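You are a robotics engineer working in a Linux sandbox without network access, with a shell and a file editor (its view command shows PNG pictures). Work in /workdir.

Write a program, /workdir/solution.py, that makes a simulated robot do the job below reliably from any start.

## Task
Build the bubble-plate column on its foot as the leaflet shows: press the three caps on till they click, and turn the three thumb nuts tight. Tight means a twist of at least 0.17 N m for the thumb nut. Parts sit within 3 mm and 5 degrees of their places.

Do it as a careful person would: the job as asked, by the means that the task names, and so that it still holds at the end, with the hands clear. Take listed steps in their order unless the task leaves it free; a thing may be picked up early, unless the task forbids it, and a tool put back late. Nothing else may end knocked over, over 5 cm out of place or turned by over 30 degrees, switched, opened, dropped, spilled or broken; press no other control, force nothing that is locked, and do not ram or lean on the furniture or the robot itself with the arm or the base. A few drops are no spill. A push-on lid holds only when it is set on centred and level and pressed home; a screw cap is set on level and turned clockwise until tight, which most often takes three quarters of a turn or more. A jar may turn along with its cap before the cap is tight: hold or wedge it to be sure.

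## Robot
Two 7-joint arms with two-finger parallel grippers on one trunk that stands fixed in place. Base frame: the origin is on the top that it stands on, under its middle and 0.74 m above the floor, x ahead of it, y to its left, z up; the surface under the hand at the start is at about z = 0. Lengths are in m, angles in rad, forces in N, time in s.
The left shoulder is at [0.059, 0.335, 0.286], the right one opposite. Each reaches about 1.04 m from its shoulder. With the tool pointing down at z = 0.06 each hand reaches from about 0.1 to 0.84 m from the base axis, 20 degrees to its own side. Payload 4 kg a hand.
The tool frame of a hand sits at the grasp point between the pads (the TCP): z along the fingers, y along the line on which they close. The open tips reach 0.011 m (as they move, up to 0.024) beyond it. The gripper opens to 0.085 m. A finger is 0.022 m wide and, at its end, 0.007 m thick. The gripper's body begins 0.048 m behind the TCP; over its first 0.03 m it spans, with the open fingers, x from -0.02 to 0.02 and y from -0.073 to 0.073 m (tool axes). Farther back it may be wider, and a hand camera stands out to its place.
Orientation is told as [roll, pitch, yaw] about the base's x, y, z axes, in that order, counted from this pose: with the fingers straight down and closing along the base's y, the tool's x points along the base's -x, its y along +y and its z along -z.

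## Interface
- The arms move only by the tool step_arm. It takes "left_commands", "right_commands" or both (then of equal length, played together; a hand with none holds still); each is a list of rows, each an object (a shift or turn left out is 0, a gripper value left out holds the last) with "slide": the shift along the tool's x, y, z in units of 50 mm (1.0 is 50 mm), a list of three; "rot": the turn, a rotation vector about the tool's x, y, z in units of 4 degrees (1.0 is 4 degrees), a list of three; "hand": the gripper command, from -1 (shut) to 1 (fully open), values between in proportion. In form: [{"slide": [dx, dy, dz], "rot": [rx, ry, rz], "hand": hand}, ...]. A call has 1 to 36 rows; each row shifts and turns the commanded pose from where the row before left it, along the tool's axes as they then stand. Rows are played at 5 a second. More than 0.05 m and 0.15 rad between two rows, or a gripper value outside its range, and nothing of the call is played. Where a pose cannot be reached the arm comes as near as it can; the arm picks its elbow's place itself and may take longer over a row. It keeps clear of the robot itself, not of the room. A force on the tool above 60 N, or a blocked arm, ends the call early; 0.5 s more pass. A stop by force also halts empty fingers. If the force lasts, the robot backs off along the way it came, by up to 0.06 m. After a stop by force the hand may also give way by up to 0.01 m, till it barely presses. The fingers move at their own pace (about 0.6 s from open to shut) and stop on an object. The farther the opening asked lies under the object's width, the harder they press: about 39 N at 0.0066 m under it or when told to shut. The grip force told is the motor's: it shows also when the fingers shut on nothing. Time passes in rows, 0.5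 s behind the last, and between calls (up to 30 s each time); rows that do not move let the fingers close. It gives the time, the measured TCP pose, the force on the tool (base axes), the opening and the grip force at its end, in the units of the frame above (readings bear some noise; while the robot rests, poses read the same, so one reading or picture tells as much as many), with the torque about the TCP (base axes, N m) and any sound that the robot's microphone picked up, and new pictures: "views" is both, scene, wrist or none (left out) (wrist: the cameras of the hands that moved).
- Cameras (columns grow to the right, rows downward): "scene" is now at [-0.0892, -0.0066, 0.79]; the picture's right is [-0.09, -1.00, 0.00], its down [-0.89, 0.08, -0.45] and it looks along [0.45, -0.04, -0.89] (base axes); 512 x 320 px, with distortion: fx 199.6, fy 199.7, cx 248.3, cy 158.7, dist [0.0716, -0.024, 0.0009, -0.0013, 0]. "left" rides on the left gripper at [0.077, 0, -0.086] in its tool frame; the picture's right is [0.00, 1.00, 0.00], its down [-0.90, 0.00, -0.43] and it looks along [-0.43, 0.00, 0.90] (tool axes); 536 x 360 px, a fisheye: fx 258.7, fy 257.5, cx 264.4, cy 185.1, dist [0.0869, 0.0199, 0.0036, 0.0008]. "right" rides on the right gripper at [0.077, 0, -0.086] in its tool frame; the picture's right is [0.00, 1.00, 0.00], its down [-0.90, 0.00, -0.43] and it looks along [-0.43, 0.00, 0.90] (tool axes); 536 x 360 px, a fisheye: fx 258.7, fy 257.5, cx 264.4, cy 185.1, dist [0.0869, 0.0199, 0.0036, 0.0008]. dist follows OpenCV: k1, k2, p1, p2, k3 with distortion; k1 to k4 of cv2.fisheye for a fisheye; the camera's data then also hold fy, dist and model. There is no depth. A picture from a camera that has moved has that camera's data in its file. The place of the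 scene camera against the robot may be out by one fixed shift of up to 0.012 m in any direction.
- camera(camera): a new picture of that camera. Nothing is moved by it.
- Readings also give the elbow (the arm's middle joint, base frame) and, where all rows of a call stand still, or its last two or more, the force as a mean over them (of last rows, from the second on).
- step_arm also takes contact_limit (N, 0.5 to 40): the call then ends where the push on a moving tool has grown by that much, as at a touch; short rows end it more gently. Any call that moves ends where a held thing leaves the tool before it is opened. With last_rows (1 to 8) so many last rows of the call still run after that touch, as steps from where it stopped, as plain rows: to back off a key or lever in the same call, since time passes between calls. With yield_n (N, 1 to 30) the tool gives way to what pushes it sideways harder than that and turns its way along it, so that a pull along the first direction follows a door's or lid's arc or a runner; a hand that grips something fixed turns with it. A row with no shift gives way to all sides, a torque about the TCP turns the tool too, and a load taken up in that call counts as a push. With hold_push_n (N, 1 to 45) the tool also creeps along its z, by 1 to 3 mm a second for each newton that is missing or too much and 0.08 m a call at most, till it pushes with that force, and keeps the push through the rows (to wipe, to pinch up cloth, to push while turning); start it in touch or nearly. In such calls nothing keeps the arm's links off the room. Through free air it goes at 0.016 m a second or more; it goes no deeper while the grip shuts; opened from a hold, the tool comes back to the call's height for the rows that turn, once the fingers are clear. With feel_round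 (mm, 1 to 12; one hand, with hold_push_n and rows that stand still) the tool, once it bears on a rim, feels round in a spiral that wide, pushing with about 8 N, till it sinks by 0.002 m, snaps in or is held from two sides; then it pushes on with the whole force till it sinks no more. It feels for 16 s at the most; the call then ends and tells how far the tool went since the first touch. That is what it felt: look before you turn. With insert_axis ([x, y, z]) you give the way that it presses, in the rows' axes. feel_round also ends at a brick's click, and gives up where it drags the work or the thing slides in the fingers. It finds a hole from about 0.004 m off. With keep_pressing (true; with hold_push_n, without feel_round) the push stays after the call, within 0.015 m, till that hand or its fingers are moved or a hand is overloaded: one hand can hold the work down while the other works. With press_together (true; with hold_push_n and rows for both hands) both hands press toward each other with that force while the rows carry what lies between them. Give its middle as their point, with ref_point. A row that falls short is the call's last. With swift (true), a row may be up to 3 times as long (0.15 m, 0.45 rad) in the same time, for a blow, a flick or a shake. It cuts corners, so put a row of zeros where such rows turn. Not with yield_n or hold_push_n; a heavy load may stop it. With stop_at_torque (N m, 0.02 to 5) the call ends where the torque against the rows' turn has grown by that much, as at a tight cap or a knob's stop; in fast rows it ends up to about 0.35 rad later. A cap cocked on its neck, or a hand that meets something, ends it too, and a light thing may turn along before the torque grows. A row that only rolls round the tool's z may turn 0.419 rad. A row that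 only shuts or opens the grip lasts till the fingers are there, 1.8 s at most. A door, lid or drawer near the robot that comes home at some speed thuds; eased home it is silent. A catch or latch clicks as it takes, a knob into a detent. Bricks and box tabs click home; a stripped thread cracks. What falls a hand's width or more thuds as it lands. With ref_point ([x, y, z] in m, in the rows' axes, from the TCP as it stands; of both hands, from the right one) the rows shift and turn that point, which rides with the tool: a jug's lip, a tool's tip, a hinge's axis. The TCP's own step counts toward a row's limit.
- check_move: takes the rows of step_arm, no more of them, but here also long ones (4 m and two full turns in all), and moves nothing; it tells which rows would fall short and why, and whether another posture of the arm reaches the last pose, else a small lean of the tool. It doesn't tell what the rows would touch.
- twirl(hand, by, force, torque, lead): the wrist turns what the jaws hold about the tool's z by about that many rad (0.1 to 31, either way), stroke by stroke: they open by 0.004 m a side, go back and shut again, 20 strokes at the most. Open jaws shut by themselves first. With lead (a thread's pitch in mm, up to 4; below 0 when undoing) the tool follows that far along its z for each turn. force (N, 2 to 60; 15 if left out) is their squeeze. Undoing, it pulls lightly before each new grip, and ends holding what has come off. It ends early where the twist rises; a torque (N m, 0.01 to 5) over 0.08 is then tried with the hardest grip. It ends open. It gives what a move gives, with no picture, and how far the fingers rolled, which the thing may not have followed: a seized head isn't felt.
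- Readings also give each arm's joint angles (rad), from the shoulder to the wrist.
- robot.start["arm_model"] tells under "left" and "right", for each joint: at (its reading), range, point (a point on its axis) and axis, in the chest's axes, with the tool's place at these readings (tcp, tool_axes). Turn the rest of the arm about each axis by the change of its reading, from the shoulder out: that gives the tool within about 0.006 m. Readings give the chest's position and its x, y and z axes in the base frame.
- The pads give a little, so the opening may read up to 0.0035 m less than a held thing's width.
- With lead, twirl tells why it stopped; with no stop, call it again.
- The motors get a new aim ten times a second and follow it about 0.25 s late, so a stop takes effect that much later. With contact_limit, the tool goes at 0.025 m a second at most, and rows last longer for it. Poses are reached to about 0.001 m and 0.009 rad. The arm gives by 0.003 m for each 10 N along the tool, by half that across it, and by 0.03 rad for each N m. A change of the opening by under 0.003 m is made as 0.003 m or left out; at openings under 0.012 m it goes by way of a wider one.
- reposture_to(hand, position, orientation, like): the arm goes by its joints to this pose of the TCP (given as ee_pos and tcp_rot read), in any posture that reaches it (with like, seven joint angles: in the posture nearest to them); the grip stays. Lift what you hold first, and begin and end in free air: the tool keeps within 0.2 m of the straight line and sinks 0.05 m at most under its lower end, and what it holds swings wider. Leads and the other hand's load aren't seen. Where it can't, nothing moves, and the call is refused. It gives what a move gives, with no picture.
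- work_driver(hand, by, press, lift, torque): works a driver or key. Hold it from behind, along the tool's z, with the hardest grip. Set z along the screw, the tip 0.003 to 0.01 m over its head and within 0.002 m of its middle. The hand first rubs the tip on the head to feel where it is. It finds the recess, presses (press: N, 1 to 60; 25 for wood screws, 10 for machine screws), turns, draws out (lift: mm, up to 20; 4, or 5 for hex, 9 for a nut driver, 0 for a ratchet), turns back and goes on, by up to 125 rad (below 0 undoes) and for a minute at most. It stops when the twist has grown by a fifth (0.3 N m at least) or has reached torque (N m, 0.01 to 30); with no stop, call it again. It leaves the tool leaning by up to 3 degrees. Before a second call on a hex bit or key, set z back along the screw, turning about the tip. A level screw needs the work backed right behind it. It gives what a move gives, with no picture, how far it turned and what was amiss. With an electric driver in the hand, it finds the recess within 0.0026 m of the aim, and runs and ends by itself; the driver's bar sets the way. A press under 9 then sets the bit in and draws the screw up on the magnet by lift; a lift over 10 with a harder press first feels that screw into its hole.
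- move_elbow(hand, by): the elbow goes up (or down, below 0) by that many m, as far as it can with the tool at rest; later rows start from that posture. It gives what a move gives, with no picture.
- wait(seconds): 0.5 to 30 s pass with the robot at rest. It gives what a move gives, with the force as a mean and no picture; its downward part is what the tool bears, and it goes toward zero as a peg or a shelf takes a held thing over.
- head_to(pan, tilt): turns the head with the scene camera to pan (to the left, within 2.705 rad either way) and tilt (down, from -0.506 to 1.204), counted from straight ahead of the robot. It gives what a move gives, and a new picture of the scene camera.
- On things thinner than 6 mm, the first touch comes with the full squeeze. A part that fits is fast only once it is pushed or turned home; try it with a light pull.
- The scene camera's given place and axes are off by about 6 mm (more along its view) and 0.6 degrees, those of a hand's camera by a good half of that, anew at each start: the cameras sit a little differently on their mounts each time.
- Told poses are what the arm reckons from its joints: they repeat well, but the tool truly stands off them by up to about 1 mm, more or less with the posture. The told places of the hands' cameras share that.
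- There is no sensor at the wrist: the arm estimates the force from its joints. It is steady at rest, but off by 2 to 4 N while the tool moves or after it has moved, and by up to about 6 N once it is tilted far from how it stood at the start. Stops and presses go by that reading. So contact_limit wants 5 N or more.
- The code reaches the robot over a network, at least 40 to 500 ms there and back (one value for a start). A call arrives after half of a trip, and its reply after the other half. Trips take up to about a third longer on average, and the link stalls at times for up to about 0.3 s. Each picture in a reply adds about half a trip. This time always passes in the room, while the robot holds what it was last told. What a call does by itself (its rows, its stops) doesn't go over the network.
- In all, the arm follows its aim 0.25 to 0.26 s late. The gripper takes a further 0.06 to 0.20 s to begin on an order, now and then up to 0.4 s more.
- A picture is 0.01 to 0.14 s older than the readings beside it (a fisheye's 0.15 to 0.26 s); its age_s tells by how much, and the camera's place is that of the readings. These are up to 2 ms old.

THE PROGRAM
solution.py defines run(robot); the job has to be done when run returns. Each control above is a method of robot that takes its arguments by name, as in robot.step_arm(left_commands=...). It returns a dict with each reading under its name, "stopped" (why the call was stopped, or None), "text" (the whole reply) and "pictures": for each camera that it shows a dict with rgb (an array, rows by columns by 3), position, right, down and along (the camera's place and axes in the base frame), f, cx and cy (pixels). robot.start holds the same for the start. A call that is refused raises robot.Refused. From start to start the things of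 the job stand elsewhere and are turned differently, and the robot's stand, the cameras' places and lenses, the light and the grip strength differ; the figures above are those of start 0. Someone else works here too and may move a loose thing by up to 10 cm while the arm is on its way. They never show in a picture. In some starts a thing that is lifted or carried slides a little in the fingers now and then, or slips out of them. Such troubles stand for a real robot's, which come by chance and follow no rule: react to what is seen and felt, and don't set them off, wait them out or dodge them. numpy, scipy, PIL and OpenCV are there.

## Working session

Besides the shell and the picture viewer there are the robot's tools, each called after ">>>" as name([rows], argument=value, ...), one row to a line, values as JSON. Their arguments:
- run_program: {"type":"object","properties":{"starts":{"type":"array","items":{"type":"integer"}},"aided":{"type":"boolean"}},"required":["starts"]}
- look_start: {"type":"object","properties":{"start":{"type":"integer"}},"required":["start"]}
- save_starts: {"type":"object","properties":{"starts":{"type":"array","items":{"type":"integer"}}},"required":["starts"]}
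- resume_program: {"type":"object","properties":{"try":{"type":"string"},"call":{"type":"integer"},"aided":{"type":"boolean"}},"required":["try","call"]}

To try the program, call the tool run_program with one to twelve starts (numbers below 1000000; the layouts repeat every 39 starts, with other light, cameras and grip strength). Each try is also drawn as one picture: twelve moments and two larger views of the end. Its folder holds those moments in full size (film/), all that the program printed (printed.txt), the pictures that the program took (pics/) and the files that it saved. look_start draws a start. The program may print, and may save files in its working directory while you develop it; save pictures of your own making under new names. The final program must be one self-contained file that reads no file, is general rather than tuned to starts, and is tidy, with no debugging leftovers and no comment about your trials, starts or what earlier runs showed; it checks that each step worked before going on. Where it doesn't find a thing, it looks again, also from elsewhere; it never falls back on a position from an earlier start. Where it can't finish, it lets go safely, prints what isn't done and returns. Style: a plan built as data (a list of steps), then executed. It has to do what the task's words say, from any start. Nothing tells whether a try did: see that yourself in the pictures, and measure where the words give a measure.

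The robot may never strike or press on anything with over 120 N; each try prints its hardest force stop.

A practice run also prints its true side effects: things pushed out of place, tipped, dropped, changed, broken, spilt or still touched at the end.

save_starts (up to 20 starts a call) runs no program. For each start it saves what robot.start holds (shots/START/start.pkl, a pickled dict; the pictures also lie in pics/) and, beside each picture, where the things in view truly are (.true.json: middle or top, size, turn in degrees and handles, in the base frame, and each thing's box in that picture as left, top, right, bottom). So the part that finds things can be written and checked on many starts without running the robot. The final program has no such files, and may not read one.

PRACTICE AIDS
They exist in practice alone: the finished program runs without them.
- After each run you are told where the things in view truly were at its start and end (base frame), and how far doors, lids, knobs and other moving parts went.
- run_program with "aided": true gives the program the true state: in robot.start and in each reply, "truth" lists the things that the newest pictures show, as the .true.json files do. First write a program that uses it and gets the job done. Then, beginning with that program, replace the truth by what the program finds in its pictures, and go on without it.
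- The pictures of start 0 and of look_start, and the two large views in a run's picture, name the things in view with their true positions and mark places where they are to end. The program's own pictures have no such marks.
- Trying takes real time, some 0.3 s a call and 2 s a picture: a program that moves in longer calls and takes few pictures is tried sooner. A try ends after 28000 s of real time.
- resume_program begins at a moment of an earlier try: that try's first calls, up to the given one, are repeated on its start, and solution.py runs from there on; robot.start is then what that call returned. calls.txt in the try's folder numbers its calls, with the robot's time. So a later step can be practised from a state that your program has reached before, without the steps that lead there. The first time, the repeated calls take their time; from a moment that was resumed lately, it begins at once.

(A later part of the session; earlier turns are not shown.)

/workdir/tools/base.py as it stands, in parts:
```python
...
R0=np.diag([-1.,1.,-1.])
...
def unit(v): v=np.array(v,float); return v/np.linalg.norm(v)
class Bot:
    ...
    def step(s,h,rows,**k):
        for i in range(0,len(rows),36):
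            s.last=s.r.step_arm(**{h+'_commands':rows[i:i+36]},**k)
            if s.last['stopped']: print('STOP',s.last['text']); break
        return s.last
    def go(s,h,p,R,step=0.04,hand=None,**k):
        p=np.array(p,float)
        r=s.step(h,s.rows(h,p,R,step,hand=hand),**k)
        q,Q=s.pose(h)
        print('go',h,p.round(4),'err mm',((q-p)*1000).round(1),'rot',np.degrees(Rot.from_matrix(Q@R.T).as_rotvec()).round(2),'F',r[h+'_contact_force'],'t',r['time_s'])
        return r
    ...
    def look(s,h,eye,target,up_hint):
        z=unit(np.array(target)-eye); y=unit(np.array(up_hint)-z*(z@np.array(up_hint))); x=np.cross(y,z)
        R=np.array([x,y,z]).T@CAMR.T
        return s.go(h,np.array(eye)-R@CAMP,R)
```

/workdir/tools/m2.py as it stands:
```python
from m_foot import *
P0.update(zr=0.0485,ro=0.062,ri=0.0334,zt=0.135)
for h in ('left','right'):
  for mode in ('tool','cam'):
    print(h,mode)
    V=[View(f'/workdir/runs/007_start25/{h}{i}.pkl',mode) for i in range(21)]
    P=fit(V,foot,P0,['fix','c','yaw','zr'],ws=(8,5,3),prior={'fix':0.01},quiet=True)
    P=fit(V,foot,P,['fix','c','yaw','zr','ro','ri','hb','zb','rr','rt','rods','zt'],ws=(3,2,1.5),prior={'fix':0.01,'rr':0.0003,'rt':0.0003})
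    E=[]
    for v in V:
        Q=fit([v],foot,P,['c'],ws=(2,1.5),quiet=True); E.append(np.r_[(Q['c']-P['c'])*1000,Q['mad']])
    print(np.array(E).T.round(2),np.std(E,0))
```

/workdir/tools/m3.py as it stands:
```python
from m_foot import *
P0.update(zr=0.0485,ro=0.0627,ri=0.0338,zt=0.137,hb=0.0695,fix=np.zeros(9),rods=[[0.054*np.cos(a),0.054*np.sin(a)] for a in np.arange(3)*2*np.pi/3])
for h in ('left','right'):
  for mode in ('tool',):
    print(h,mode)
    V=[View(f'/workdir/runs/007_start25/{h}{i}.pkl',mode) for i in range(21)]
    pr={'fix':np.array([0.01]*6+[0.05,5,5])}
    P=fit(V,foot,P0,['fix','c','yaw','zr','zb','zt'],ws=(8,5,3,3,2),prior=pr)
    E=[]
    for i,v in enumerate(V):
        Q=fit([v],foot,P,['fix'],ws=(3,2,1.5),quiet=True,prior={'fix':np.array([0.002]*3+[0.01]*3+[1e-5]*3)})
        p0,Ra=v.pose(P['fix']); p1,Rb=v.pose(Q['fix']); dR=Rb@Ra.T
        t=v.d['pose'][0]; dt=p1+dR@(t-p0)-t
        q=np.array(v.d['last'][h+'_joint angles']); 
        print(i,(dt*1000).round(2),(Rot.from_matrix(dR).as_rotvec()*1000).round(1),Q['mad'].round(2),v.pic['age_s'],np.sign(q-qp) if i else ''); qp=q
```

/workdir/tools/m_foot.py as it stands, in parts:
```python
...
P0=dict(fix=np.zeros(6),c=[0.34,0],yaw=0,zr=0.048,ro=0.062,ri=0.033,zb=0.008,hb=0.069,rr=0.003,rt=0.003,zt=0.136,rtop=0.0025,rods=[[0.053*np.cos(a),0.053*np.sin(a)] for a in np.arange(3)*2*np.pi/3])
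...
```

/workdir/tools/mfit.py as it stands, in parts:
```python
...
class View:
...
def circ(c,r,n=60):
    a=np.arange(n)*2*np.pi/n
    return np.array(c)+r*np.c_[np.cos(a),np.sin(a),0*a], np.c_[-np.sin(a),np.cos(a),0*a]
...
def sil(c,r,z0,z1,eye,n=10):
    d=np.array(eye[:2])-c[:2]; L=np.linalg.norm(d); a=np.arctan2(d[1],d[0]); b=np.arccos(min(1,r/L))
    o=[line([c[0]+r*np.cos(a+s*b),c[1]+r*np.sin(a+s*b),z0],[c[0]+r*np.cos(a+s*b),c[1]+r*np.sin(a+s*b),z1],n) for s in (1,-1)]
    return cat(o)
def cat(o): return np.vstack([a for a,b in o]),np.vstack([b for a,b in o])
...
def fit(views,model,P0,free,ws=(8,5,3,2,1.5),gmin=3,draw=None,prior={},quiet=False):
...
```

```bash
cd /workdir/tools; export OMP_NUM_THREADS=1 OPENBLAS_NUM_THREADS=1; sed -i 's/006_start25/007_start25/' m2.py m3.py; python3 m2.py; python3 m3.py
```

```text
left tool
n 9718 mad 0.217
   fix [ 0.52  1.18 -2.4  -0.76  9.06 -1.17]
   c [339.95  -0.29]
   yaw 0.48
   zr 47.47
   ro 62.41
   ri 33.72
   hb 69.16
   zb 6.02
   rr 2.91
   rt 2.83
   rods [[ 53.64  -0.1 ]
 [-27.12  46.56]
 [-27.05 -46.51]]
   zt 135.42
[[-0.17 -0.1  -0.    0.06  0.06  0.17  0.08  0.1  -0.   -0.15  0.15 -0.26 -0.25 -0.05 -0.01  0.08 -0.04  0.11 -0.13  0.13  0.17]
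 [ 0.08  0.12 -0.03  0.02  0.08  0.03 -0.11 -0.04 -0.05 -0.1  -0.04 -0.15  0.16  0.23  0.05 -0.    0.14  0.01 -0.07 -0.12  0.08]
 [ 0.27  0.21  0.21  0.22  0.2   0.19  0.18  0.18  0.19  0.21  0.23  0.19  0.19  0.21  0.18  0.2   0.18  0.19  0.16  0.18  0.2 ]] [0.1286 0.0987 0.0233]
left cam
n 9798 mad 0.224
   fix [ 0.51  0.89 -2.41 -1.67  8.52  0.93]
   c [339.9   -0.56]
   yaw -0.8
   zr 47.68
   ro 62.31
   ri 33.66
   hb 68.99
   zb 6.63
   rr 2.88
   rt 2.84
   rods [[ 53.71  -0.22]
 [-26.85  46.42]
 [-27.01 -46.55]]
   zt 135.31
[[-0.17 -0.25 -0.17  0.03 -0.08 -0.03 -0.04  0.16  0.17 -0.09  0.07  0.09 -0.02 -0.22  0.01  0.05  0.2  -0.01  0.06 -0.19  0.09]
 [ 0.    0.32 -0.02 -0.07  0.03 -0.    0.01 -0.06  0.23 -0.06  0.05  0.09  0.15  0.17 -0.15 -0.02 -0.   -0.03 -0.17 -0.16  0.01]
 [ 0.27  0.23  0.19  0.24  0.2   0.18  0.19  0.18  0.17  0.22  0.22  0.18  0.18  0.21  0.19  0.21  0.19  0.2   0.16  0.17  0.21]] [0.1268 0.1217 0.0253]
right tool
n 9772 mad 0.247
   fix [-5.34 -0.84 -0.73  2.24  2.46 -3.09]
   c [340.3    0.06]
   yaw -1.1
   zr 47.92
   ro 62.51
   ri 33.73
   hb 69.16
   zb 6.57
   rr 2.87
   rt 2.87
   rods [[ 53.79  -0.14]
 [-27.14  46.6 ]
 [-27.18 -46.66]]
   zt 135.78
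[[ 0.25  0.01 -0.06  0.07 -0.12 -0.14 -0.08  0.02  0.15 -0.1   0.11 -0.13  0.03 -0.12  0.11 -0.23 -0.13  0.27 -0.16  0.23 -0.04]
 [-0.18  0.09 -0.19 -0.09  0.24 -0.03 -0.02 -0.07  0.07 -0.13  0.27  0.04 -0.34  0.14 -0.07  0.13  0.01  0.15  0.25  0.03 -0.03]
 [ 0.22  0.19  0.22  0.21  0.24  0.19  0.2   0.22  0.25  0.21  0.18  0.17  0.18  0.19  0.19  0.23  0.23  0.19  0.29  0.26  0.18]] [0.1414 0.1528 0.0293]
right cam
n 9768 mad 0.244
   fix [-5.32 -0.88 -0.66  2.48  2.13 -1.84]
   c [339.64   0.34]
   yaw -1.52
   zr 46.97
   ro 62.54
   ri 33.74
   hb 69.23
   zb 5.8
   rr 2.86
   rt 2.87
   rods [[ 53.83  -0.24]
 [-27.09  46.51]
 [-27.11 -46.78]]
   zt 135.1
[[ 0.02  0.07  0.02  0.1  -0.15  0.11  0.01  0.01 -0.14  0.   -0.02 -0.06  0.1  -0.08  0.29 -0.1   0.02 -0.04 -0.1  -0.09 -0.07]
 [ 0.22  0.13 -0.04 -0.25 -0.01  0.01 -0.19  0.16  0.04  0.05 -0.05  0.1  -0.18  0.03  0.1   0.08  0.43 -0.17 -0.07  0.01 -0.2 ]
 [ 0.24  0.2   0.2   0.21  0.23  0.2   0.21  0.23  0.25  0.2   0.19  0.18  0.19  0.21  0.2   0.24  0.24  0.19  0.29  0.28  0.19]] [0.0998 0.1563 0.0291]
left tool
n 9912 mad 0.237
   fix [    0.51     0.55    -1.77    -0.23     2.22    -0.97    -6.62 -1804.13  -847.45]
   c [339.88  -0.29]
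   yaw -0.68
   zr 47.62
   zb 6.03
   zt 135.45
0 [ 0.06 -0.09  0.07] [0.  0.1 0. ] 0.25 0.171 
1 [ 0.15 -0.12 -0.11] [ 0.2 -0.  -1.3] 0.2 0.181 [-1. -1.  1. -1. -1.  1.  1.]
2 [0.12 0.08 0.28] [-0.1  0.9  0.6] 0.21 0.169 [-1.  1. -1. -1. -1.  1.  1.]
3 [-0.08  0.04 -0.15] [-0.2 -0.   1.1] 0.26 0.178 [ 1. -1.  1.  1.  1. -1. -1.]
4 [-0.01  0.02  0.01] [-0.4  0.2 -1.2] 0.22 0.155 [-1. -1. -1. -1. -1.  1.  1.]
5 [ 0.02 -0.11  0.13] [-0.1  0.8 -1.7] 0.2 0.166 [-1.  1. -1.  1. -1. -1.  1.]
6 [-0.04  0.18 -0.17] [-0.5  0.6 -0.6] 0.18 0.175 [ 1. -1.  1. -1.  1. -1. -1.]
7 [ 0.07  0.09 -0.12] [ 0.2  0.7 -0.2] 0.17 0.185 [-1. -1. -1. -1.  1.  1.  1.]
8 [-0.04  0.08  0.2 ] [-0.1 -0.1  0.9] 0.19 0.166 [-1. -1. -1.  1. -1. -1.  1.]
9 [ 0.14  0.09 -0.06] [-0.3 -0.3 -1.5] 0.22 0.185 [ 1.  1.  1. -1.  1.  1. -1.]
10 [-0.01 -0.06  0.2 ] [ 0.5  0.7 -0.1] 0.22 0.186 [ 1. -1.  1. -1.  1.  1. -1.]
11 [0.25 0.25 0.2 ] [-0.7 -0.   0.4] 0.2 0.159 [ 1. -1. -1.  1.  1. -1. -1.]
12 [ 0.15 -0.14 -0.1 ] [-0.  -0.4  0.4] 0.2 0.178 [-1.  1.  1. -1. -1.  1. -1.]
13 [-0.06 -0.06  0.21] [-0.3 -0.3 -0.1] 0.2 0.156 [ 1. -1.  1. -1.  1.  1. -1.]
14 [0.07 0.04 0.23] [-0.5  0.4 -0.2] 0.21 0.176 [ 1. -1.  1.  1.  1. -1. -1.]
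15 [-0.05 -0.    0.  ] [ 0.3 -0.1  0.8] 0.2 0.162 [-1.  1. -1. -1. -1.  1. -1.]
16 [ 0.07 -0.17  0.09] [0.2 0.5 1.4] 0.19 0.166 [ 1. -1.  1. -1.  1.  1. -1.]
17 [0.05 0.08 0.15] [-0.5  0.9 -0.1] 0.18 0.176 [ 1.  1.  1.  1.  1. -1. -1.]
18 [ 0.18 -0.05 -0.15] [0.7 0.6 0.8] 0.19 0.162 [-1. -1.  1.  1. -1. -1. -1.]
19 [ 0.1  -0.01  0.15] [0.3 1.3 1. ] 0.19 0.183 [ 1. -1.  1. -1.  1.  1. -1.]
20 [-0.   -0.11  0.1 ] [ 0.3  1.5 -0.8] 0.19 0.17 [-1.  1. -1. -1.  1.  1. -1.]
right tool
n 9894 mad 0.274
   fix [  -5.44   -1.13   -0.29    1.37    0.21   -3.98   -5.02 -680.52 -157.98]
   c [340.23   0.04]
   yaw -0.29
   zr 48.09
   zb 6.42
   zt 136.03
0 [-0.22  0.25 -0.23] [-0.7  0.3 -0.4] 0.23 0.258 
1 [ 0.15 -0.01  0.02] [-0.2  0.9 -0.8] 0.21 0.245 [ 1. -1.  1. -1.  1.  1. -1.]
2 [0.22 0.07 0.2 ] [ 0.7  0.6 -1.7] 0.22 0.232 [-1.  1. -1. -1.  1.  1. -1.]
3 [0.   0.02 0.02] [ 0.1  0.2 -1.2] 0.22 0.241 [-1. -1. -1.  1.  1. -1.  1.]
4 [ 0.07 -0.18  0.03] [-0.3  0.1 -1.1] 0.24 0.262 [ 1. -1.  1. -1.  1.  1. -1.]
5 [0.18 0.2  0.19] [-1.2  0.1 -0.4] 0.2 0.249 [ 1.  1.  1.  1.  1. -1. -1.]
6 [ 0.06  0.01 -0.04] [ 0.3 -0.  -0.3] 0.18 0.235 [-1. -1. -1.  1. -1. -1.  1.]
7 [0.03 0.09 0.27] [-0.1  0.5  0.6] 0.19 0.256 [ 1. -1.  1. -1.  1.  1. -1.]
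8 [-0.09 -0.05 -0.  ] [-0.8  0.5  2.1] 0.24 0.233 [ 1. -1.  1.  1.  1. -1. -1.]
9 [0.1  0.04 0.2 ] [ 1.3 -0.2  1.1] 0.21 0.252 [-1.  1. -1. -1. -1.  1.  1.]
10 [-0.08 -0.12  0.  ] [-1.1  0.5  0.5] 0.18 0.239 [ 1. -1.  1. -1.  1.  1. -1.]
11 [ 0.19  0.05 -0.01] [-0.5  0.4 -0. ] 0.21 0.246 [ 1. -1.  1.  1.  1. -1. -1.]
12 [ 0.08  0.2  -0.27] [0.5 0.9 0.4] 0.22 0.255 [-1.  1. -1. -1. -1.  1.  1.]
13 [ 0.32 -0.13  0.15] [-0.4  0.8  1. ] 0.23 0.239 [-1. -1.  1. -1.  1.  1. -1.]
14 [0.14 0.11 0.27] [-0.2  1.8 -0.7] 0.22 0.239 [-1. -1. -1.  1. -1. -1.  1.]
15 [0.2  0.01 0.08] [-0.5  0.6 -0.5] 0.22 0.248 [ 1.  1. -1. -1.  1.  1.  1.]
16 [ 0.21 -0.1   0.12] [0.3 0.4 0.8] 0.22 0.252 [-1. -1.  0. -1.  1.  1.  1.]
17 [ 0.01 -0.    0.02] [-0.7  1.8  0.6] 0.23 0.239 [-1.  1. -1.  1. -1. -1.  1.]
18 [ 0.17 -0.22 -0.22] [-0.2  0.3 -0.4] 0.27 0.248 [ 1. -1. -1.  1.  1. -1.  1.]
19 [-0.06 -0.04 -0.07] [-0.   0.7 -0.4] 0.25 0.235 [-1. -1.  1. -1. -1.  1.  1.]
20 [ 0.19 -0.08  0.1 ] [0.5 1.2 0.4] 0.19 0.256 [-1.  1. -1. -1. -1.  1.  1.]
```

```bash
cd /workdir/tools; export OMP_NUM_THREADS=1 OPENBLAS_NUM_THREADS=1; cat > m4.py <<'E'
from m_foot import *
P0.update(zr=0.048,ro=0.0627,ri=0.0338,zt=0.136,hb=0.0695,zb=0.007,fix=np.zeros(9),rods=[[0.054*np.cos(a),0.054*np.sin(a)] for a in np.arange(3)*2*np.pi/3])
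F={}
for h in ('left','right'):
    V=[View(f'/workdir/runs/007_start25/{h}{i}.pkl','tool') for i in range(21)]
    pr={'fix':np.array([0.01]*6+[0.05,5,5])}
    P=fit(V,foot,P0,['fix','c','yaw','zr','zb','zt'],ws=(8,5,3),prior=pr,quiet=True)
    P=fit(V,foot,P,['fix','c','yaw','zr','zb','zt','ro','ri','hb','rods','rr','rt','rtop'],ws=(2,1.5,1.5),prior=pr)
    F[h]=P['fix']
pickle.dump(F,open('fix25.pkl','wb'))
def ang(a): return np.array([np.cos(a),np.sin(a)])
def plate(P,e,vi):
    c=P['c']; z=P['z']; o=[]; tubes=[]
    o+=[circ([*c,z],P['ro'],120),circ([*c,z],P['rc'],24),circ([*c,P['zw']],P['wo'],60),circ([*c,P['zw']],P['wi'],60),circ([*c,z],P['wo'],60),circ([*c,z],P['wi'],60)]
    tubes.append((*c,P['wi'],P['wo'],z,P['zw']))
    for i in range(3):
        q=c+P['hr'][i]*ang(P['ha'][i]); o.append(circ([*q,z],P['rh'],16))
        q=c+P['sr'][i]*ang(P['sa'][i]); o+=[circ([*q,P['zs']],P['so'],16),circ([*q,P['zs']],P['si'],16),sil(q,P['so'],z+0.001,z+0.013,e,6)]; tubes.append((*q,0,P['so'],z,P['zs']-2e-4))
    return cat(o),tubes
V=[View(f'/workdir/runs/005_start25/plate{i}.pkl','tool') for i in range(5)]
a=np.radians(-73+90+np.arange(3)*120.)
P=dict(fix=F['left'],c=[0.359,0.15],z=0.021,ro=0.063,rc=0.0068,zw=0.026,wo=0.033,wi=0.0315,hr=[0.054]*3,ha=a,rh=0.004,sr=[0.021]*3,sa=a+np.pi/3,zs=0.036,so=0.0045,si=0.0035)
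P=fit(V,plate,P,['c','z'],ws=(5,3),quiet=True)
P=fit(V,plate,P,[k for k in P if k not in('fix','mad')],ws=(4,3,2,1.5,1),draw='../v/a.png')
print(np.degrees(P['ha']),np.degrees(P['sa']))
def flange(P,e,vi):
    c=P['c']; z=P['z']; o=[circ([*c,z],P['ro'],120),circ([*c,P['zt']],P['to'],60),circ([*c,P['zt']],P['ti'],60),sil(c,P['to'],z+0.002,0.034,e)]
    for i in range(3):
        q=c+P['hr'][i]*ang(P['ha'][i]); o.append(circ([*q,z],P['rh'],16))
    return cat(o),[(*c,0,P['to'],z,P['zt']-2e-4)]
V=[View(f'/workdir/runs/005_start25/flange{i}.pkl','tool') for i in range(3)]
a=np.radians(74+90+np.arange(3)*120.)
P=dict(fix=F['right'],c=[0.384,-0.187],z=0.005,ro=0.063,zt=0.036,to=0.0175,ti=0.016,hr=[0.054]*3,ha=a,rh=0.0036)
P=fit(V,flange,P,['c','z'],ws=(5,3),quiet=True)
P=fit(V,flange,P,[k for k in P if k not in('fix','mad')],ws=(4,3,2,1.5,1),draw='../v/b.png')
print(np.degrees(P['ha']))
def pipe(P,e,vi):
    c=P['c']; o=[circ([*c,P['zt']],P['ro'],30),circ([*c,P['zt']],P['ri'],30),circ([*c,P['zc']],P['rc'],30),circ([*c,0],P['ro'],30),sil(c,P['ro'],0.028,0.046,e)]
    return cat(o),[(*c,0,P['ro'],0,P['zt']-2e-4),(*c,0,P['rc'],P['zc']-0.003,P['zc'])]
V=[View(f'/workdir/runs/005_start25/pipe{i}.pkl','tool') for i in range(3)]
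P=dict(fix=F['left'],c=[0.244,0.279],zt=0.048,ro=0.006,ri=0.005,zc=0.021,rc=0.008)
P=fit(V,pipe,P,['c'],ws=(5,3),quiet=True)
P=fit(V,pipe,P,[k for k in P if k not in('fix','mad')],ws=(3,2,1.5,1),draw='../v/c.png')
def ring(P,e,vi):
    c=P['c']; o=[circ([*c,P['zt']],P['ro'],90),circ([*c,P['zt']],P['ri'],90)]
    return cat(o),[]
for n,h,c,zt,ro,ri in (('gasket','right',[0.226,-0.218],0.01,0.0395,0.03),('glass','right',[0.169,-0.031],0.07,0.0375,0.034),('nut','right',[0.241,-0.428],0.016,0.012,0.003)):
    V=[View(f'/workdir/runs/005_start25/{n}{i}.pkl','tool') for i in range(3)]; print(n)
    P=dict(fix=F[h],c=c,zt=zt,ro=ro,ri=ri)
    P=fit(V,ring,P,['c'],ws=(4,3),quiet=True,gmin=1.5)
    P=fit(V,ring,P,['c','ro','ri'],ws=(3,2,1.5,1),gmin=1.5)
E
python3 m4.py; cd ../v; python3 -c "
import cv2,numpy as np
cv2.imwrite('d.png',np.vstack([cv2.imread(x+'.png') for x in 'abc']))"
```

```text
n 9831 mad 0.213
   fix [    0.52     0.72    -1.43    -0.36     2.19    -1.04    -4.73 -1786.09  -565.99]
   c [339.95  -0.29]
   yaw -0.16
   zr 47.53
   zb 6.17
   zt 135.73
   ro 62.49
   ri 33.75
   hb 69.24
   rods [[ 53.7    0.01]
 [-27.08  46.62]
 [-27.06 -46.61]]
   rr 2.86
   rt 2.82
   rtop 2.01
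n 9312 mad 0.233
   fix [  -5.19   -1.03   -0.24    2.09   -0.91   -2.86   -1.94 -725.3  -148.64]
   c [340.3    0.06]
   yaw -1.57
   zr 47.95
   zb 6.64
   zt 136.22
   ro 62.52
   ri 33.73
   hb 69.17
   rods [[ 53.84  -0.18]
 [-27.05  46.62]
 [-27.13 -46.68]]
   rr 2.81
   rt 2.76
   rtop 2.01
n 2477 mad 0.404
   c [358.84 149.58]
   z 20.22
   ro 62.46
   rc 6.66
   zw 24.72
   wo 31.87
   wi 31.85
   hr [53.26 53.7  53.75]
   ha [ 298.42 2394.28 4481.69]
   rh 3.69
   sr [20.25 20.36 20.53]
   sa [1339.49 3426.37 5530.68]
   zs 36.45
   so 3.54
   si 3.52
[ 17.0982 137.1821 256.7822] [ 76.7473 196.3167 316.8844]
n 843 mad 0.23
   c [ 384.8  -187.03]
   z 3.92
   ro 62.95
   zt 36.14
   to 16.01
   ti 16.02
   hr [53.99 53.99 53.91]
   ha [2868.36 4954.91 7050.57]
   rh 3.6
[164.3448 283.8955 403.968 ]
n 311 mad 0.267
   c [244.25 278.71]
   zt 47.93
   ro 5.34
   ri 5.34
   zc 21.06
   rc 8.51
gasket
n 530 mad 0.24
   c [ 226.06 -218.02]
   ro 39.93
   ri 30.24
glass
n 478 mad 0.372
   c [169.14 -31.05]
   ro 37.94
   ri 33.84
nut
n 539 mad 0.183
   c [ 240.67 -428.48]
   ro 11.5
   ri 2.84
```

View /workdir/v/d.png

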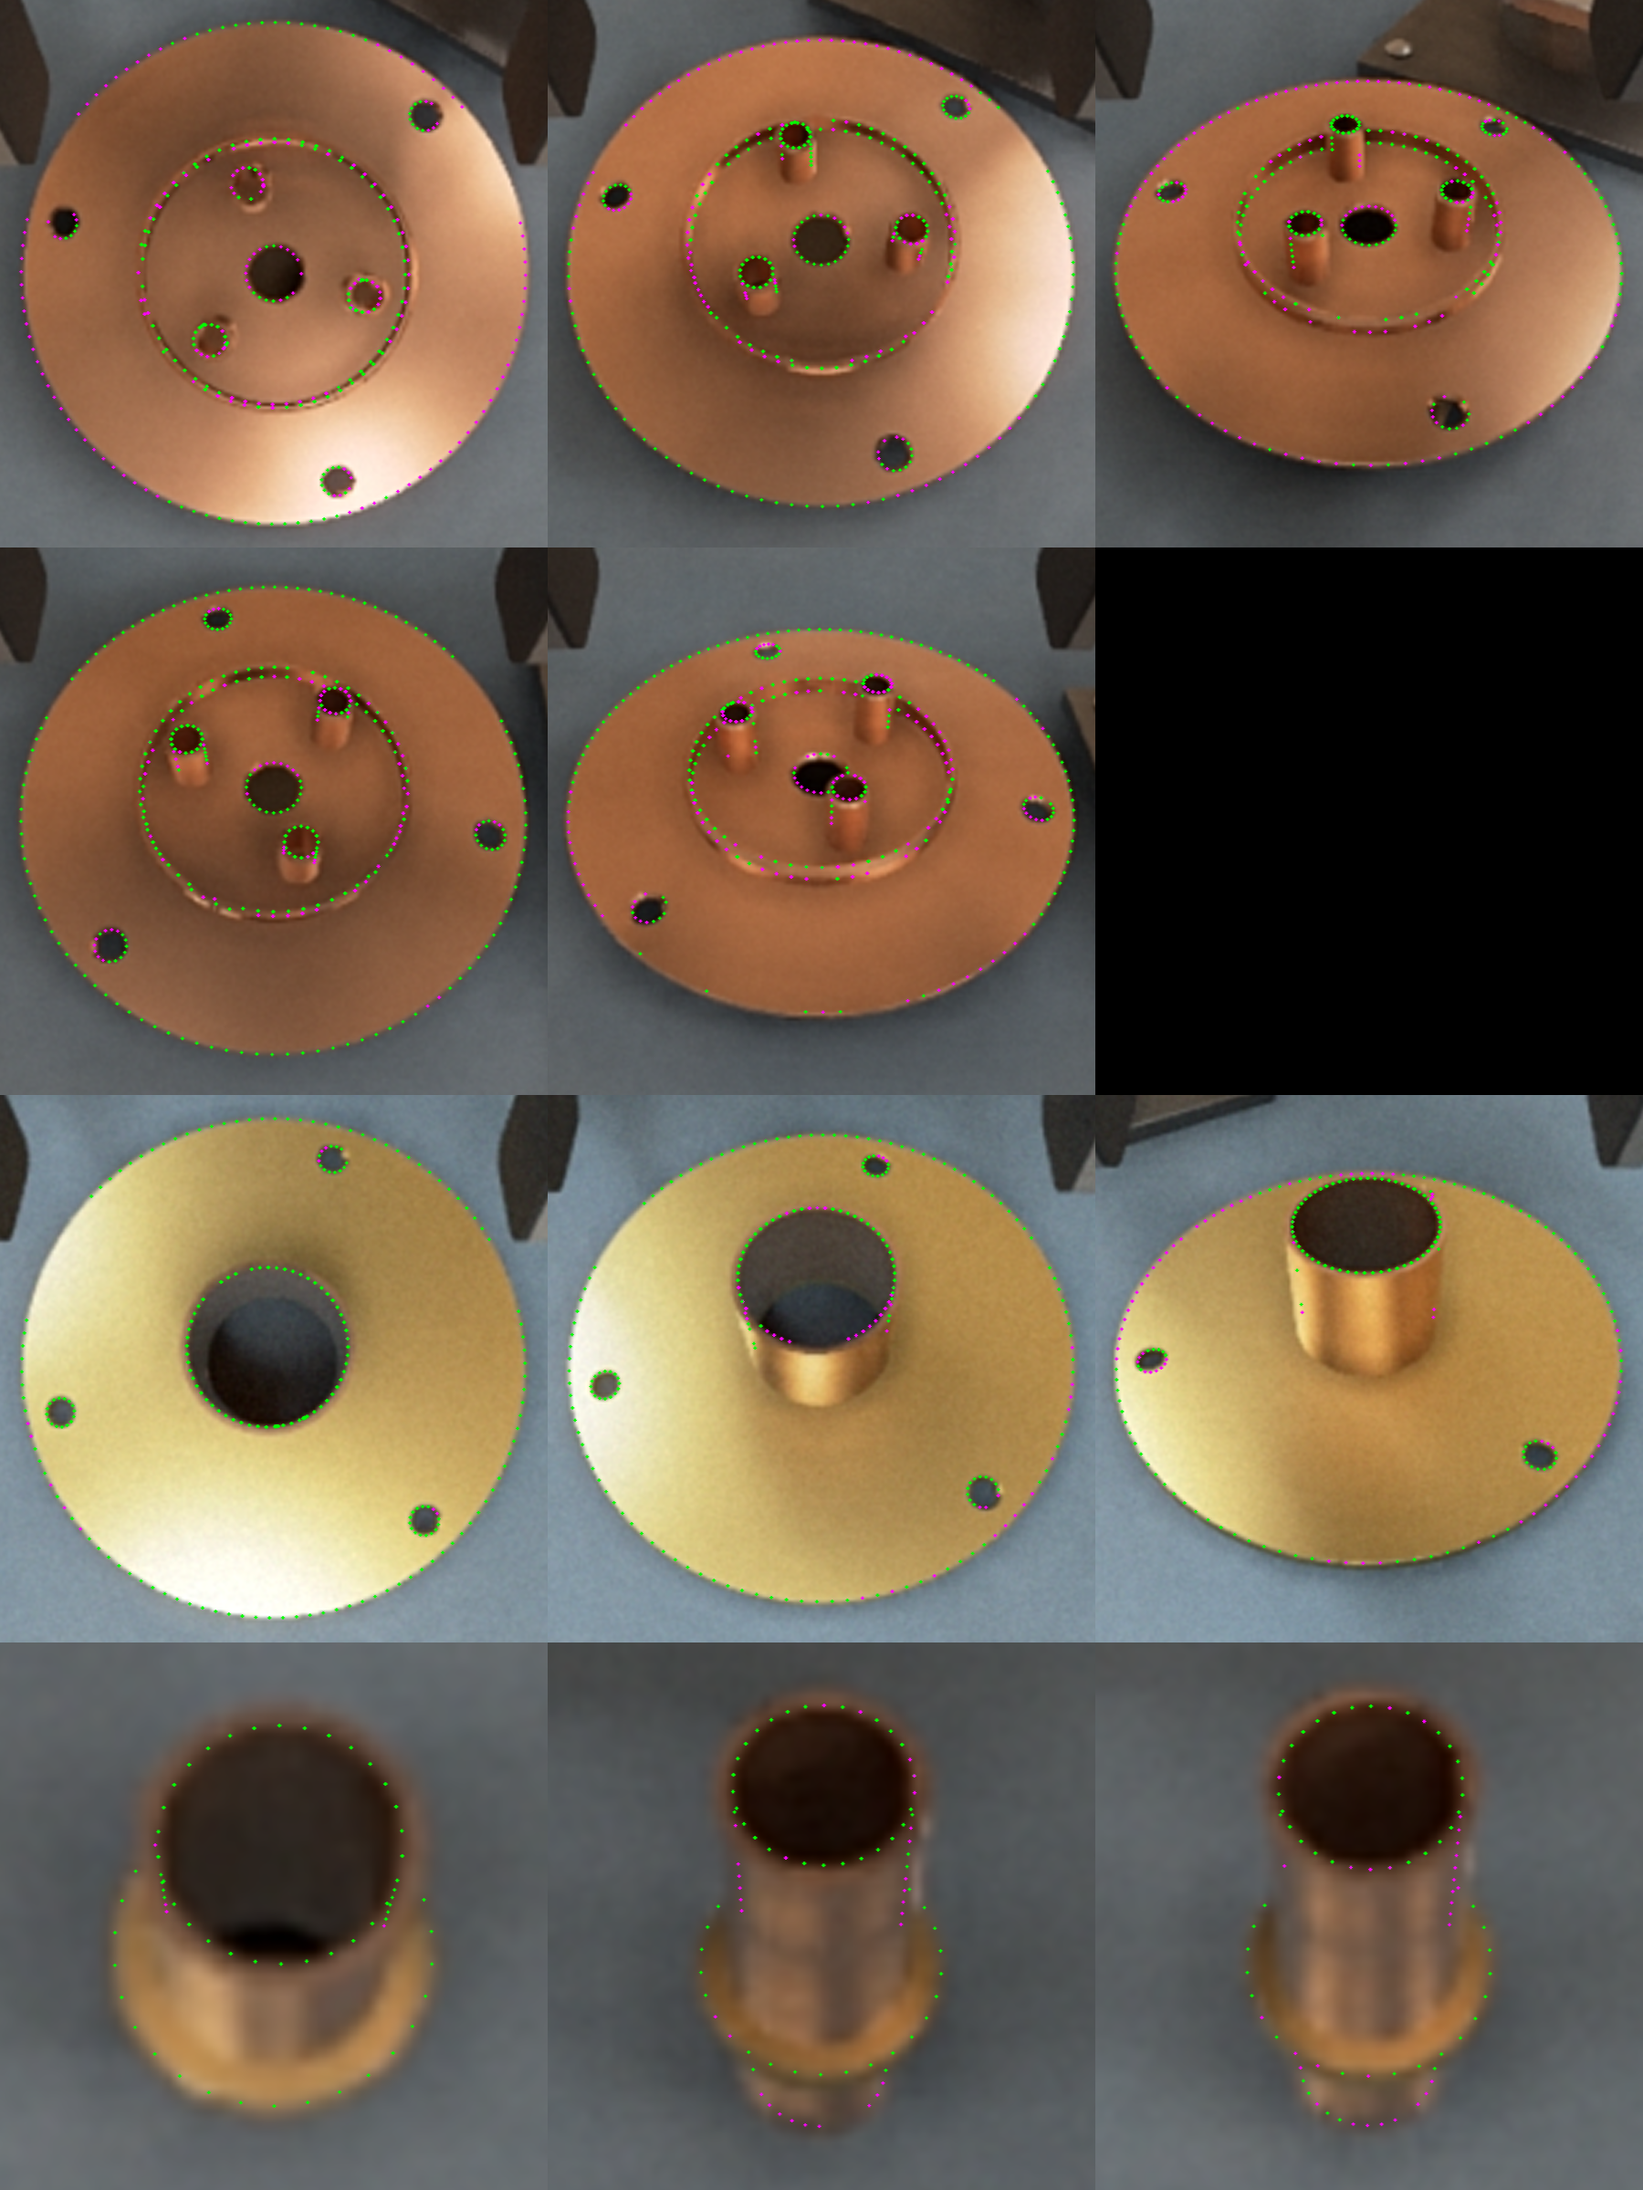

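View /workdir/runs/007_start25/film.png

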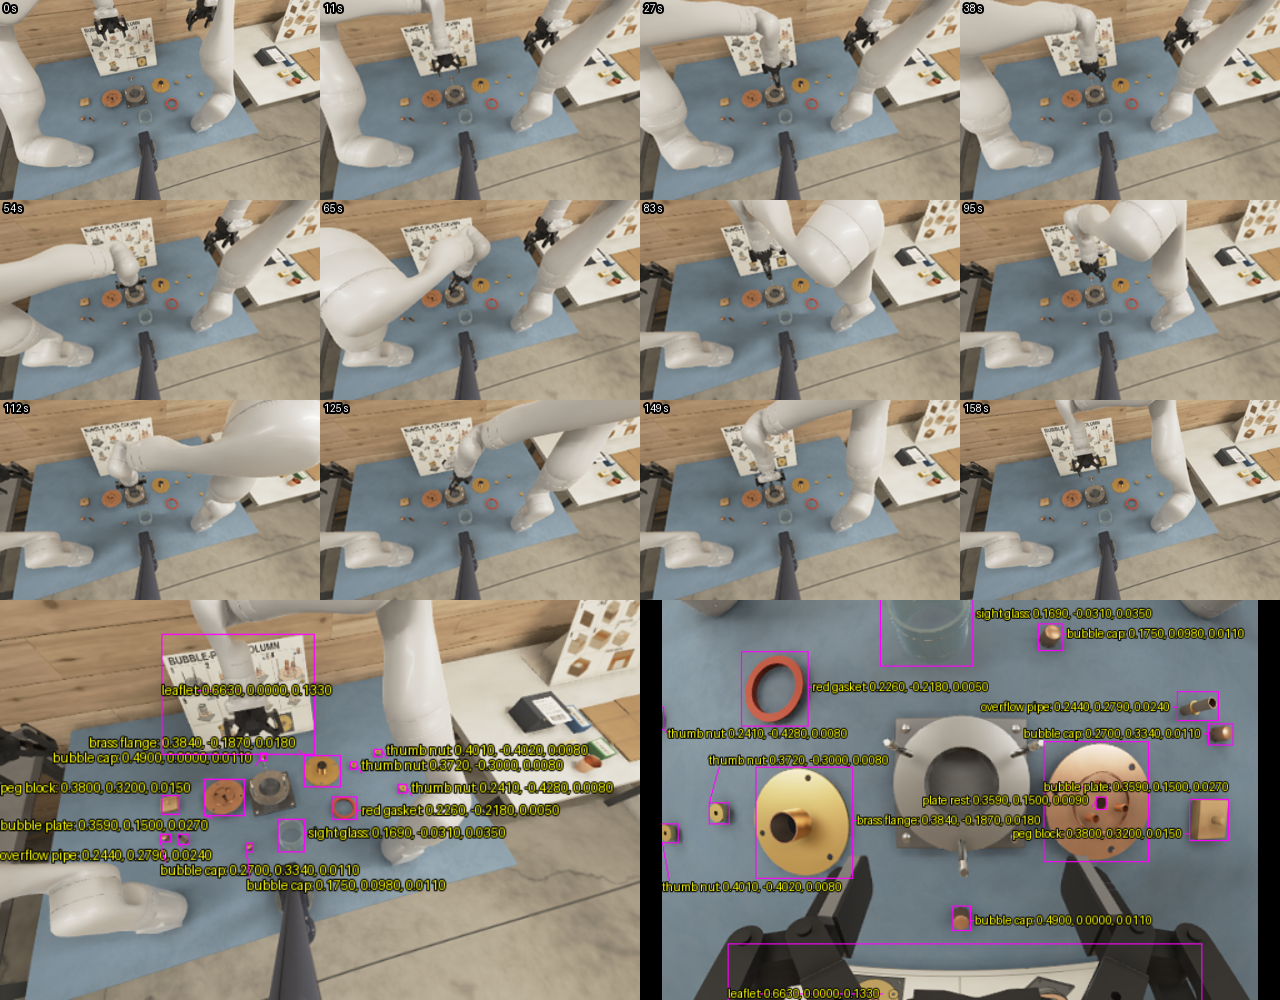

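View /workdir/v/m12.png

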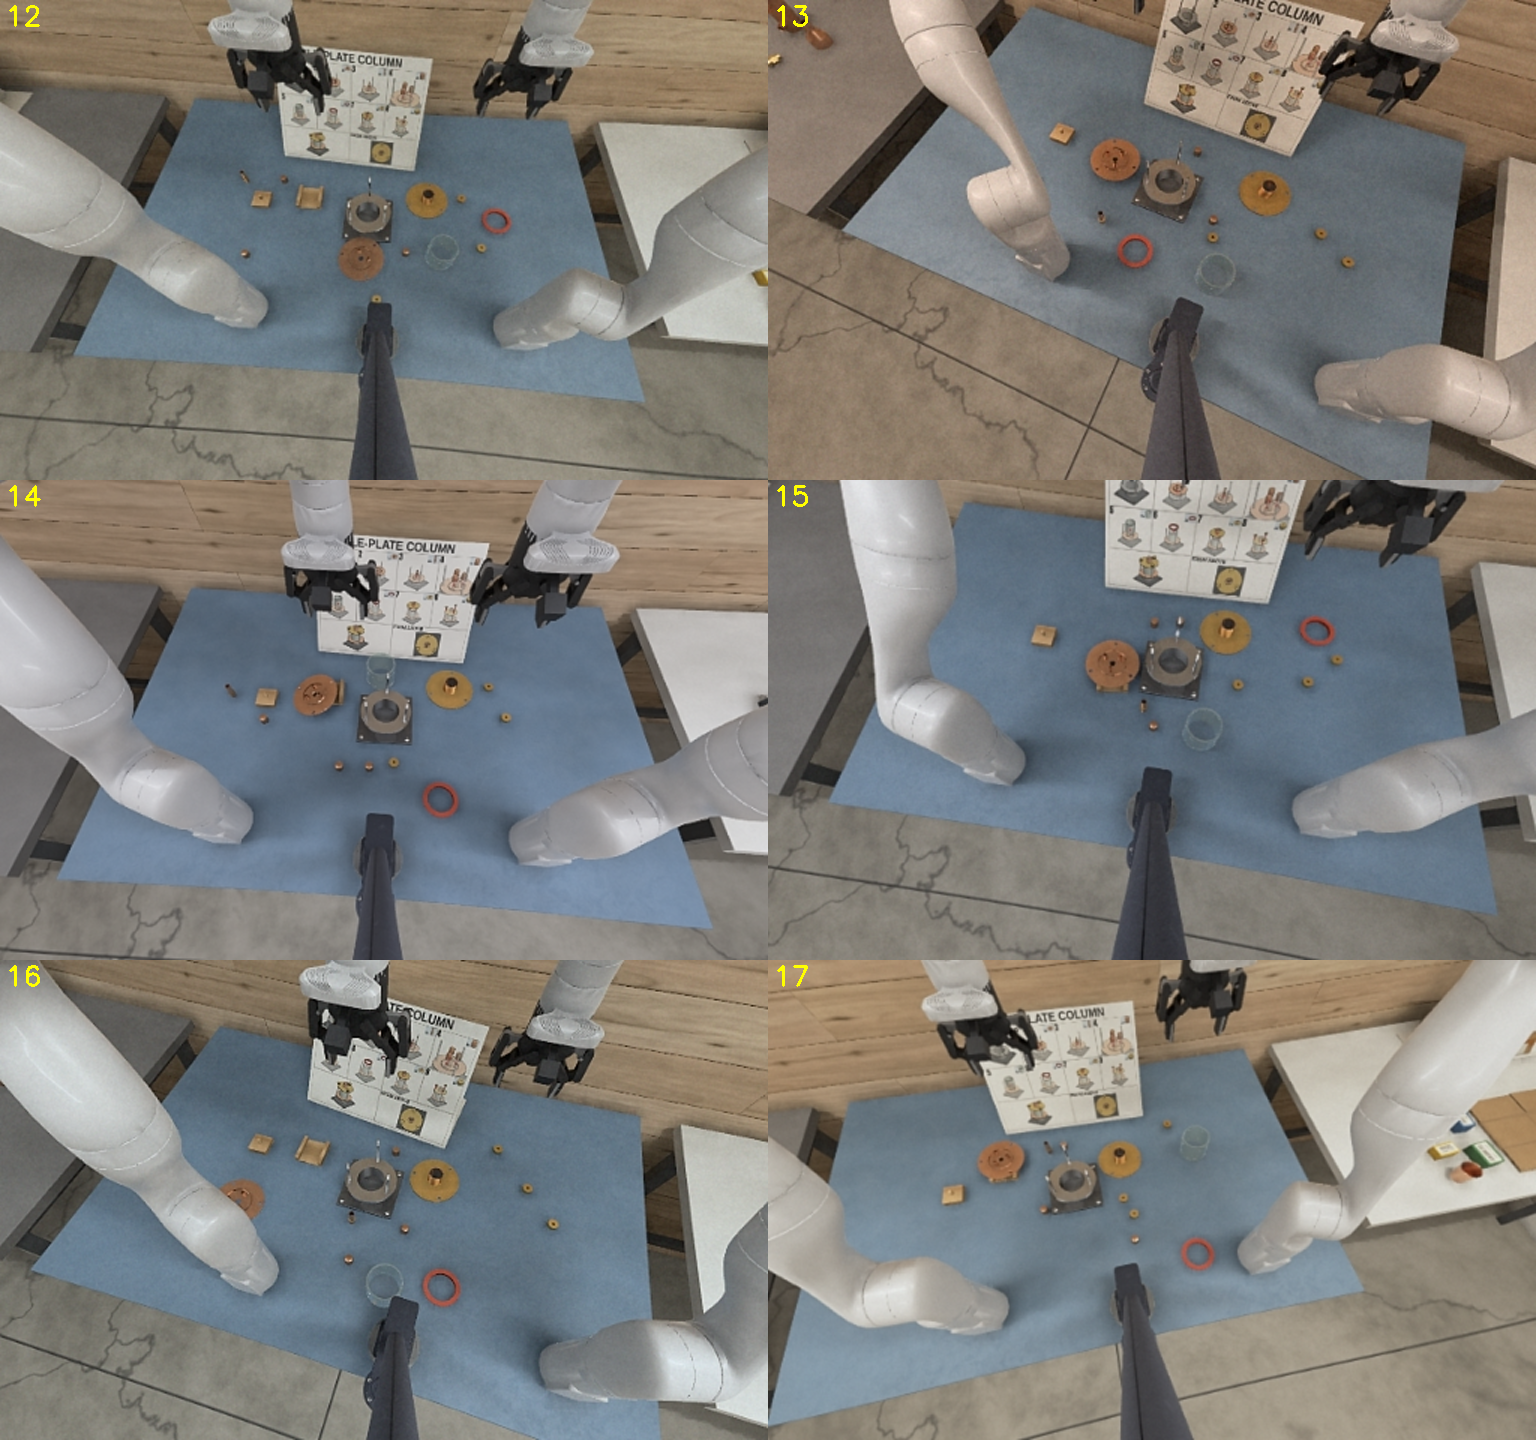

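```bash
cd /workdir; cat > /tmp/body.py <<'E'
def Rz(a): return Rot.from_euler('z',a,degrees=True).as_matrix()
def run(robot):
    b=Bot(robot)
    def shot(n):
        b.last=robot.wait(seconds=0.5); b.shot('left',n)
    b.go('right',[0.35,-0.15,0.25],Rz(90)@R0)
    b.go('right',[0.35,-0.15,0.25],Rz(180)@R0)
    b.go('left',[0.35,0.15,0.3],Rz(80)@R0)
    b.go('left',[0.35,0.15,0.3],Rz(180)@R0)
    b.go('left',[0.35,0.15,0.3],Rz(270)@R0)
    def side(eye,t):
        v=unit(np.array(t)-eye); b.look('left',np.array(eye),t,[0,0,1])
    side([0.35,0.17,0.38],[0.35,-0.15,0.3])
    for yaw in (180,270):
        b.go('right',[0.35,-0.15,0.25],Rz(yaw)@R0)
        for w in (1,0.2,-0.5):
            b.step('right',[{'hand':w}]); print(w,b.last['right_grip_width']); shot(f'g{yaw}_{w}')
    b.go('right',[0.35,-0.45,0.3],Rz(200)@R0)
    b.go('left',[0.3,0.1,0.25],Rz(200)@R0)
    side([0.35,0.1,0.3],[0.0,0.0,0.12]); shot('post0')
    side([0.3,0.25,0.3],[0.0,0.0,0.12]); shot('post1')
    side([0.45,0.2,0.3],[0.06,0.33,0.12]); shot('post2')
    b.go('left',[0.3,0.1,0.25],Rz(200)@R0)
    for w in (1,0.8,0.6,0.4,0.2,0,-0.2,-0.4,-0.6,-0.8,-1,-0.8,-0.6,-0.55,-0.5,-0.4):
        b.step('left',[{'hand':w}]); print(w,b.last['left_grip_width'],b.last['left_grasp_force'],b.last['time_s']); shot(f'f{w}')
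E
cat tools/base.py /tmp/body.py > solution.py
```

```text
(no output)
```

>>> run_program(starts=[25], aided=true)

```text
start 25: the program ran to its end; ended at 85 s after 86 calls; force stops 0; side effects: none; picture: runs/008_start25/film.png
truly, at the start (base frame, m): bubble plate middle [0.359, 0.15, 0.027], turned -73.0 degrees; overflow pipe middle [0.244, 0.279, 0.024], turned 130.0 degrees; sight glass middle [0.169, -0.031, 0.035], turned -169.0 degrees; red gasket middle [0.226, -0.218, 0.005], turned -104.0 degrees; brass flange middle [0.384, -0.187, 0.018], turned 74.0 degrees; bubble cap middle [0.27, 0.334, 0.011], turned -28.0 degrees; bubble cap middle [0.175, 0.098, 0.011], turned -64.0 degrees; bubble cap middle [0.49, 0.0, 0.011], turned -110.0 degrees; thumb nut middle [0.241, -0.428, 0.008], turned -14.0 degrees; thumb nut middle [0.372, -0.3, 0.008], turned -169.0 degrees; thumb nut middle [0.401, -0.402, 0.008], turned -123.0 degrees; leaflet middle [0.663, 0.0, 0.133], turned -90.0 degrees; plate rest middle [0.359, 0.15, 0.009], turned -88.0 degrees; peg block middle [0.38, 0.32, 0.015], turned -90.0 degrees
truly, at the end (base frame, m): bubble plate middle [0.359, 0.15, 0.027], turned -73.0 degrees; overflow pipe middle [0.244, 0.279, 0.024], turned 130.0 degrees; sight glass middle [0.169, -0.031, 0.035], turned -169.0 degrees; red gasket middle [0.226, -0.218, 0.005], turned -104.0 degrees; brass flange middle [0.384, -0.187, 0.018], turned 74.0 degrees; bubble cap middle [0.27, 0.334, 0.011], turned -28.0 degrees; bubble cap middle [0.175, 0.098, 0.011], turned -64.0 degrees; bubble cap middle [0.49, 0.0, 0.011], turned -110.0 degrees; thumb nut middle [0.241, -0.428, 0.008], turned -14.0 degrees; thumb nut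 middle [0.372, -0.3, 0.008], turned -169.0 degrees; thumb nut middle [0.401, -0.402, 0.008], turned -123.0 degrees; plate rest middle [0.359, 0.15, 0.009], turned -88.0 degrees; peg block middle [0.38, 0.32, 0.015], turned -90.0 degrees; leaflet middle [0.663, 0.0, 0.133], turned -90.0 degrees
go right [ 0.35 -0.15  0.25] err mm [-1.1  0.   0.2] rot [ 0.12 -0.29  0.3 ] F [-0.7, -2.5, -0.4] t 3.1
go right [ 0.35 -0.15  0.25] err mm [ 1.1 -0.3 -0.3] rot [-0.29  0.23 -0.09] F [-0.4, -1.5, 0.4] t 6.3
go left [0.35 0.15 0.3 ] err mm [-0.8 -0.2 -0.2] rot [-0.28 -0.24 -0.01] F [0.3, -2.1, 1.2] t 9.1
go left [0.35 0.15 0.3 ] err mm [ 0.5  0.5 -0.3] rot [0.4  0.29 0.2 ] F [-1.0, -2.6, 1.0] t 12.4
go left [0.35 0.15 0.3 ] err mm [0.2 0.1 0. ] rot [-0.11  0.23 -0.24] F [2.0, -1.7, 0.0] t 15.6
go left [0.35   0.0547 0.3846] err mm [ 0.  -0.5  0.4] rot [ 0.09 -0.18 -0.08] F [-1.8, -1.5, 3.2] t 17.6
go right [ 0.35 -0.15  0.25] err mm [ 0.3  0.1 -0.3] rot [ 0.23 -0.   -0.21] F [-0.3, -1.1, 0.4] t 18.4
1 0.0851
0.2 0.0511
-0.5 0.0213
go right [ 0.35 -0.15  0.25] err mm [0.1 0.1 0.2] rot [-0.11 -0.17  0.22] F [0.5, -1.1, 1.7] t 27.9
1 0.0851
0.2 0.0511
-0.5 0.0213
go right [ 0.35 -0.45  0.3 ] err mm [ 0.3 -0.3 -0.3] rot [ 0.11  0.04 -0.08] F [-0.1, -0.6, -0.2] t 37.4
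go left [0.3  0.1  0.25] err mm [ 0.6 -0.1 -0.3] rot [ 0.04 -0.11  0.2 ] F [-0.6, -0.2, 1.6] t 40.4
go left [0.2407 0.0688 0.28  ] err mm [-0.2 -0.4  0.3] rot [-0.2  -0.13 -0.09] F [-0.1, -0.6, 0.0] t 42.2
go left [0.2123 0.1769 0.2831] err mm [-1.3  0.  -0.1] rot [ 0.02 -0.03 -0.01] F [-1.4, -3.3, 1.4] t 44.8
go left [0.3414 0.2362 0.2853] err mm [0.1 0.2 0.1] rot [-0.01 -0.04  0.12] F [1.3, -1.3, -1.4] t 48.1
go left [0.3  0.1  0.25] err mm [-0.1  0.  -0.2] rot [0.05 0.02 0.2 ] F [0.6, -1.3, 1.9] t 51.4
1 0.0851 0.1 52.1
0.8 0.0764 0.1 54.2
0.6 0.0684 0.1 56.4
0.4 0.0593 0.2 58.5
0.2 0.0511 0.0 60.5
0 0.0424 0.1 62.7
-0.2 0.0344 0.1 64.8
-0.4 0.0253 0.0 66.9
-0.6 0.0173 0.1 69.0
-0.8 0.0084 0.1 71.1
-1 0.0 34.0 73.2
-0.8 0.008 0.0 75.8
-0.6 0.0167 0.0 77.9
-0.55 0.0199 0.2 80.3
-0.5 0.0199 0.1 82.2
-0.4 0.026 0.1 84.3
```

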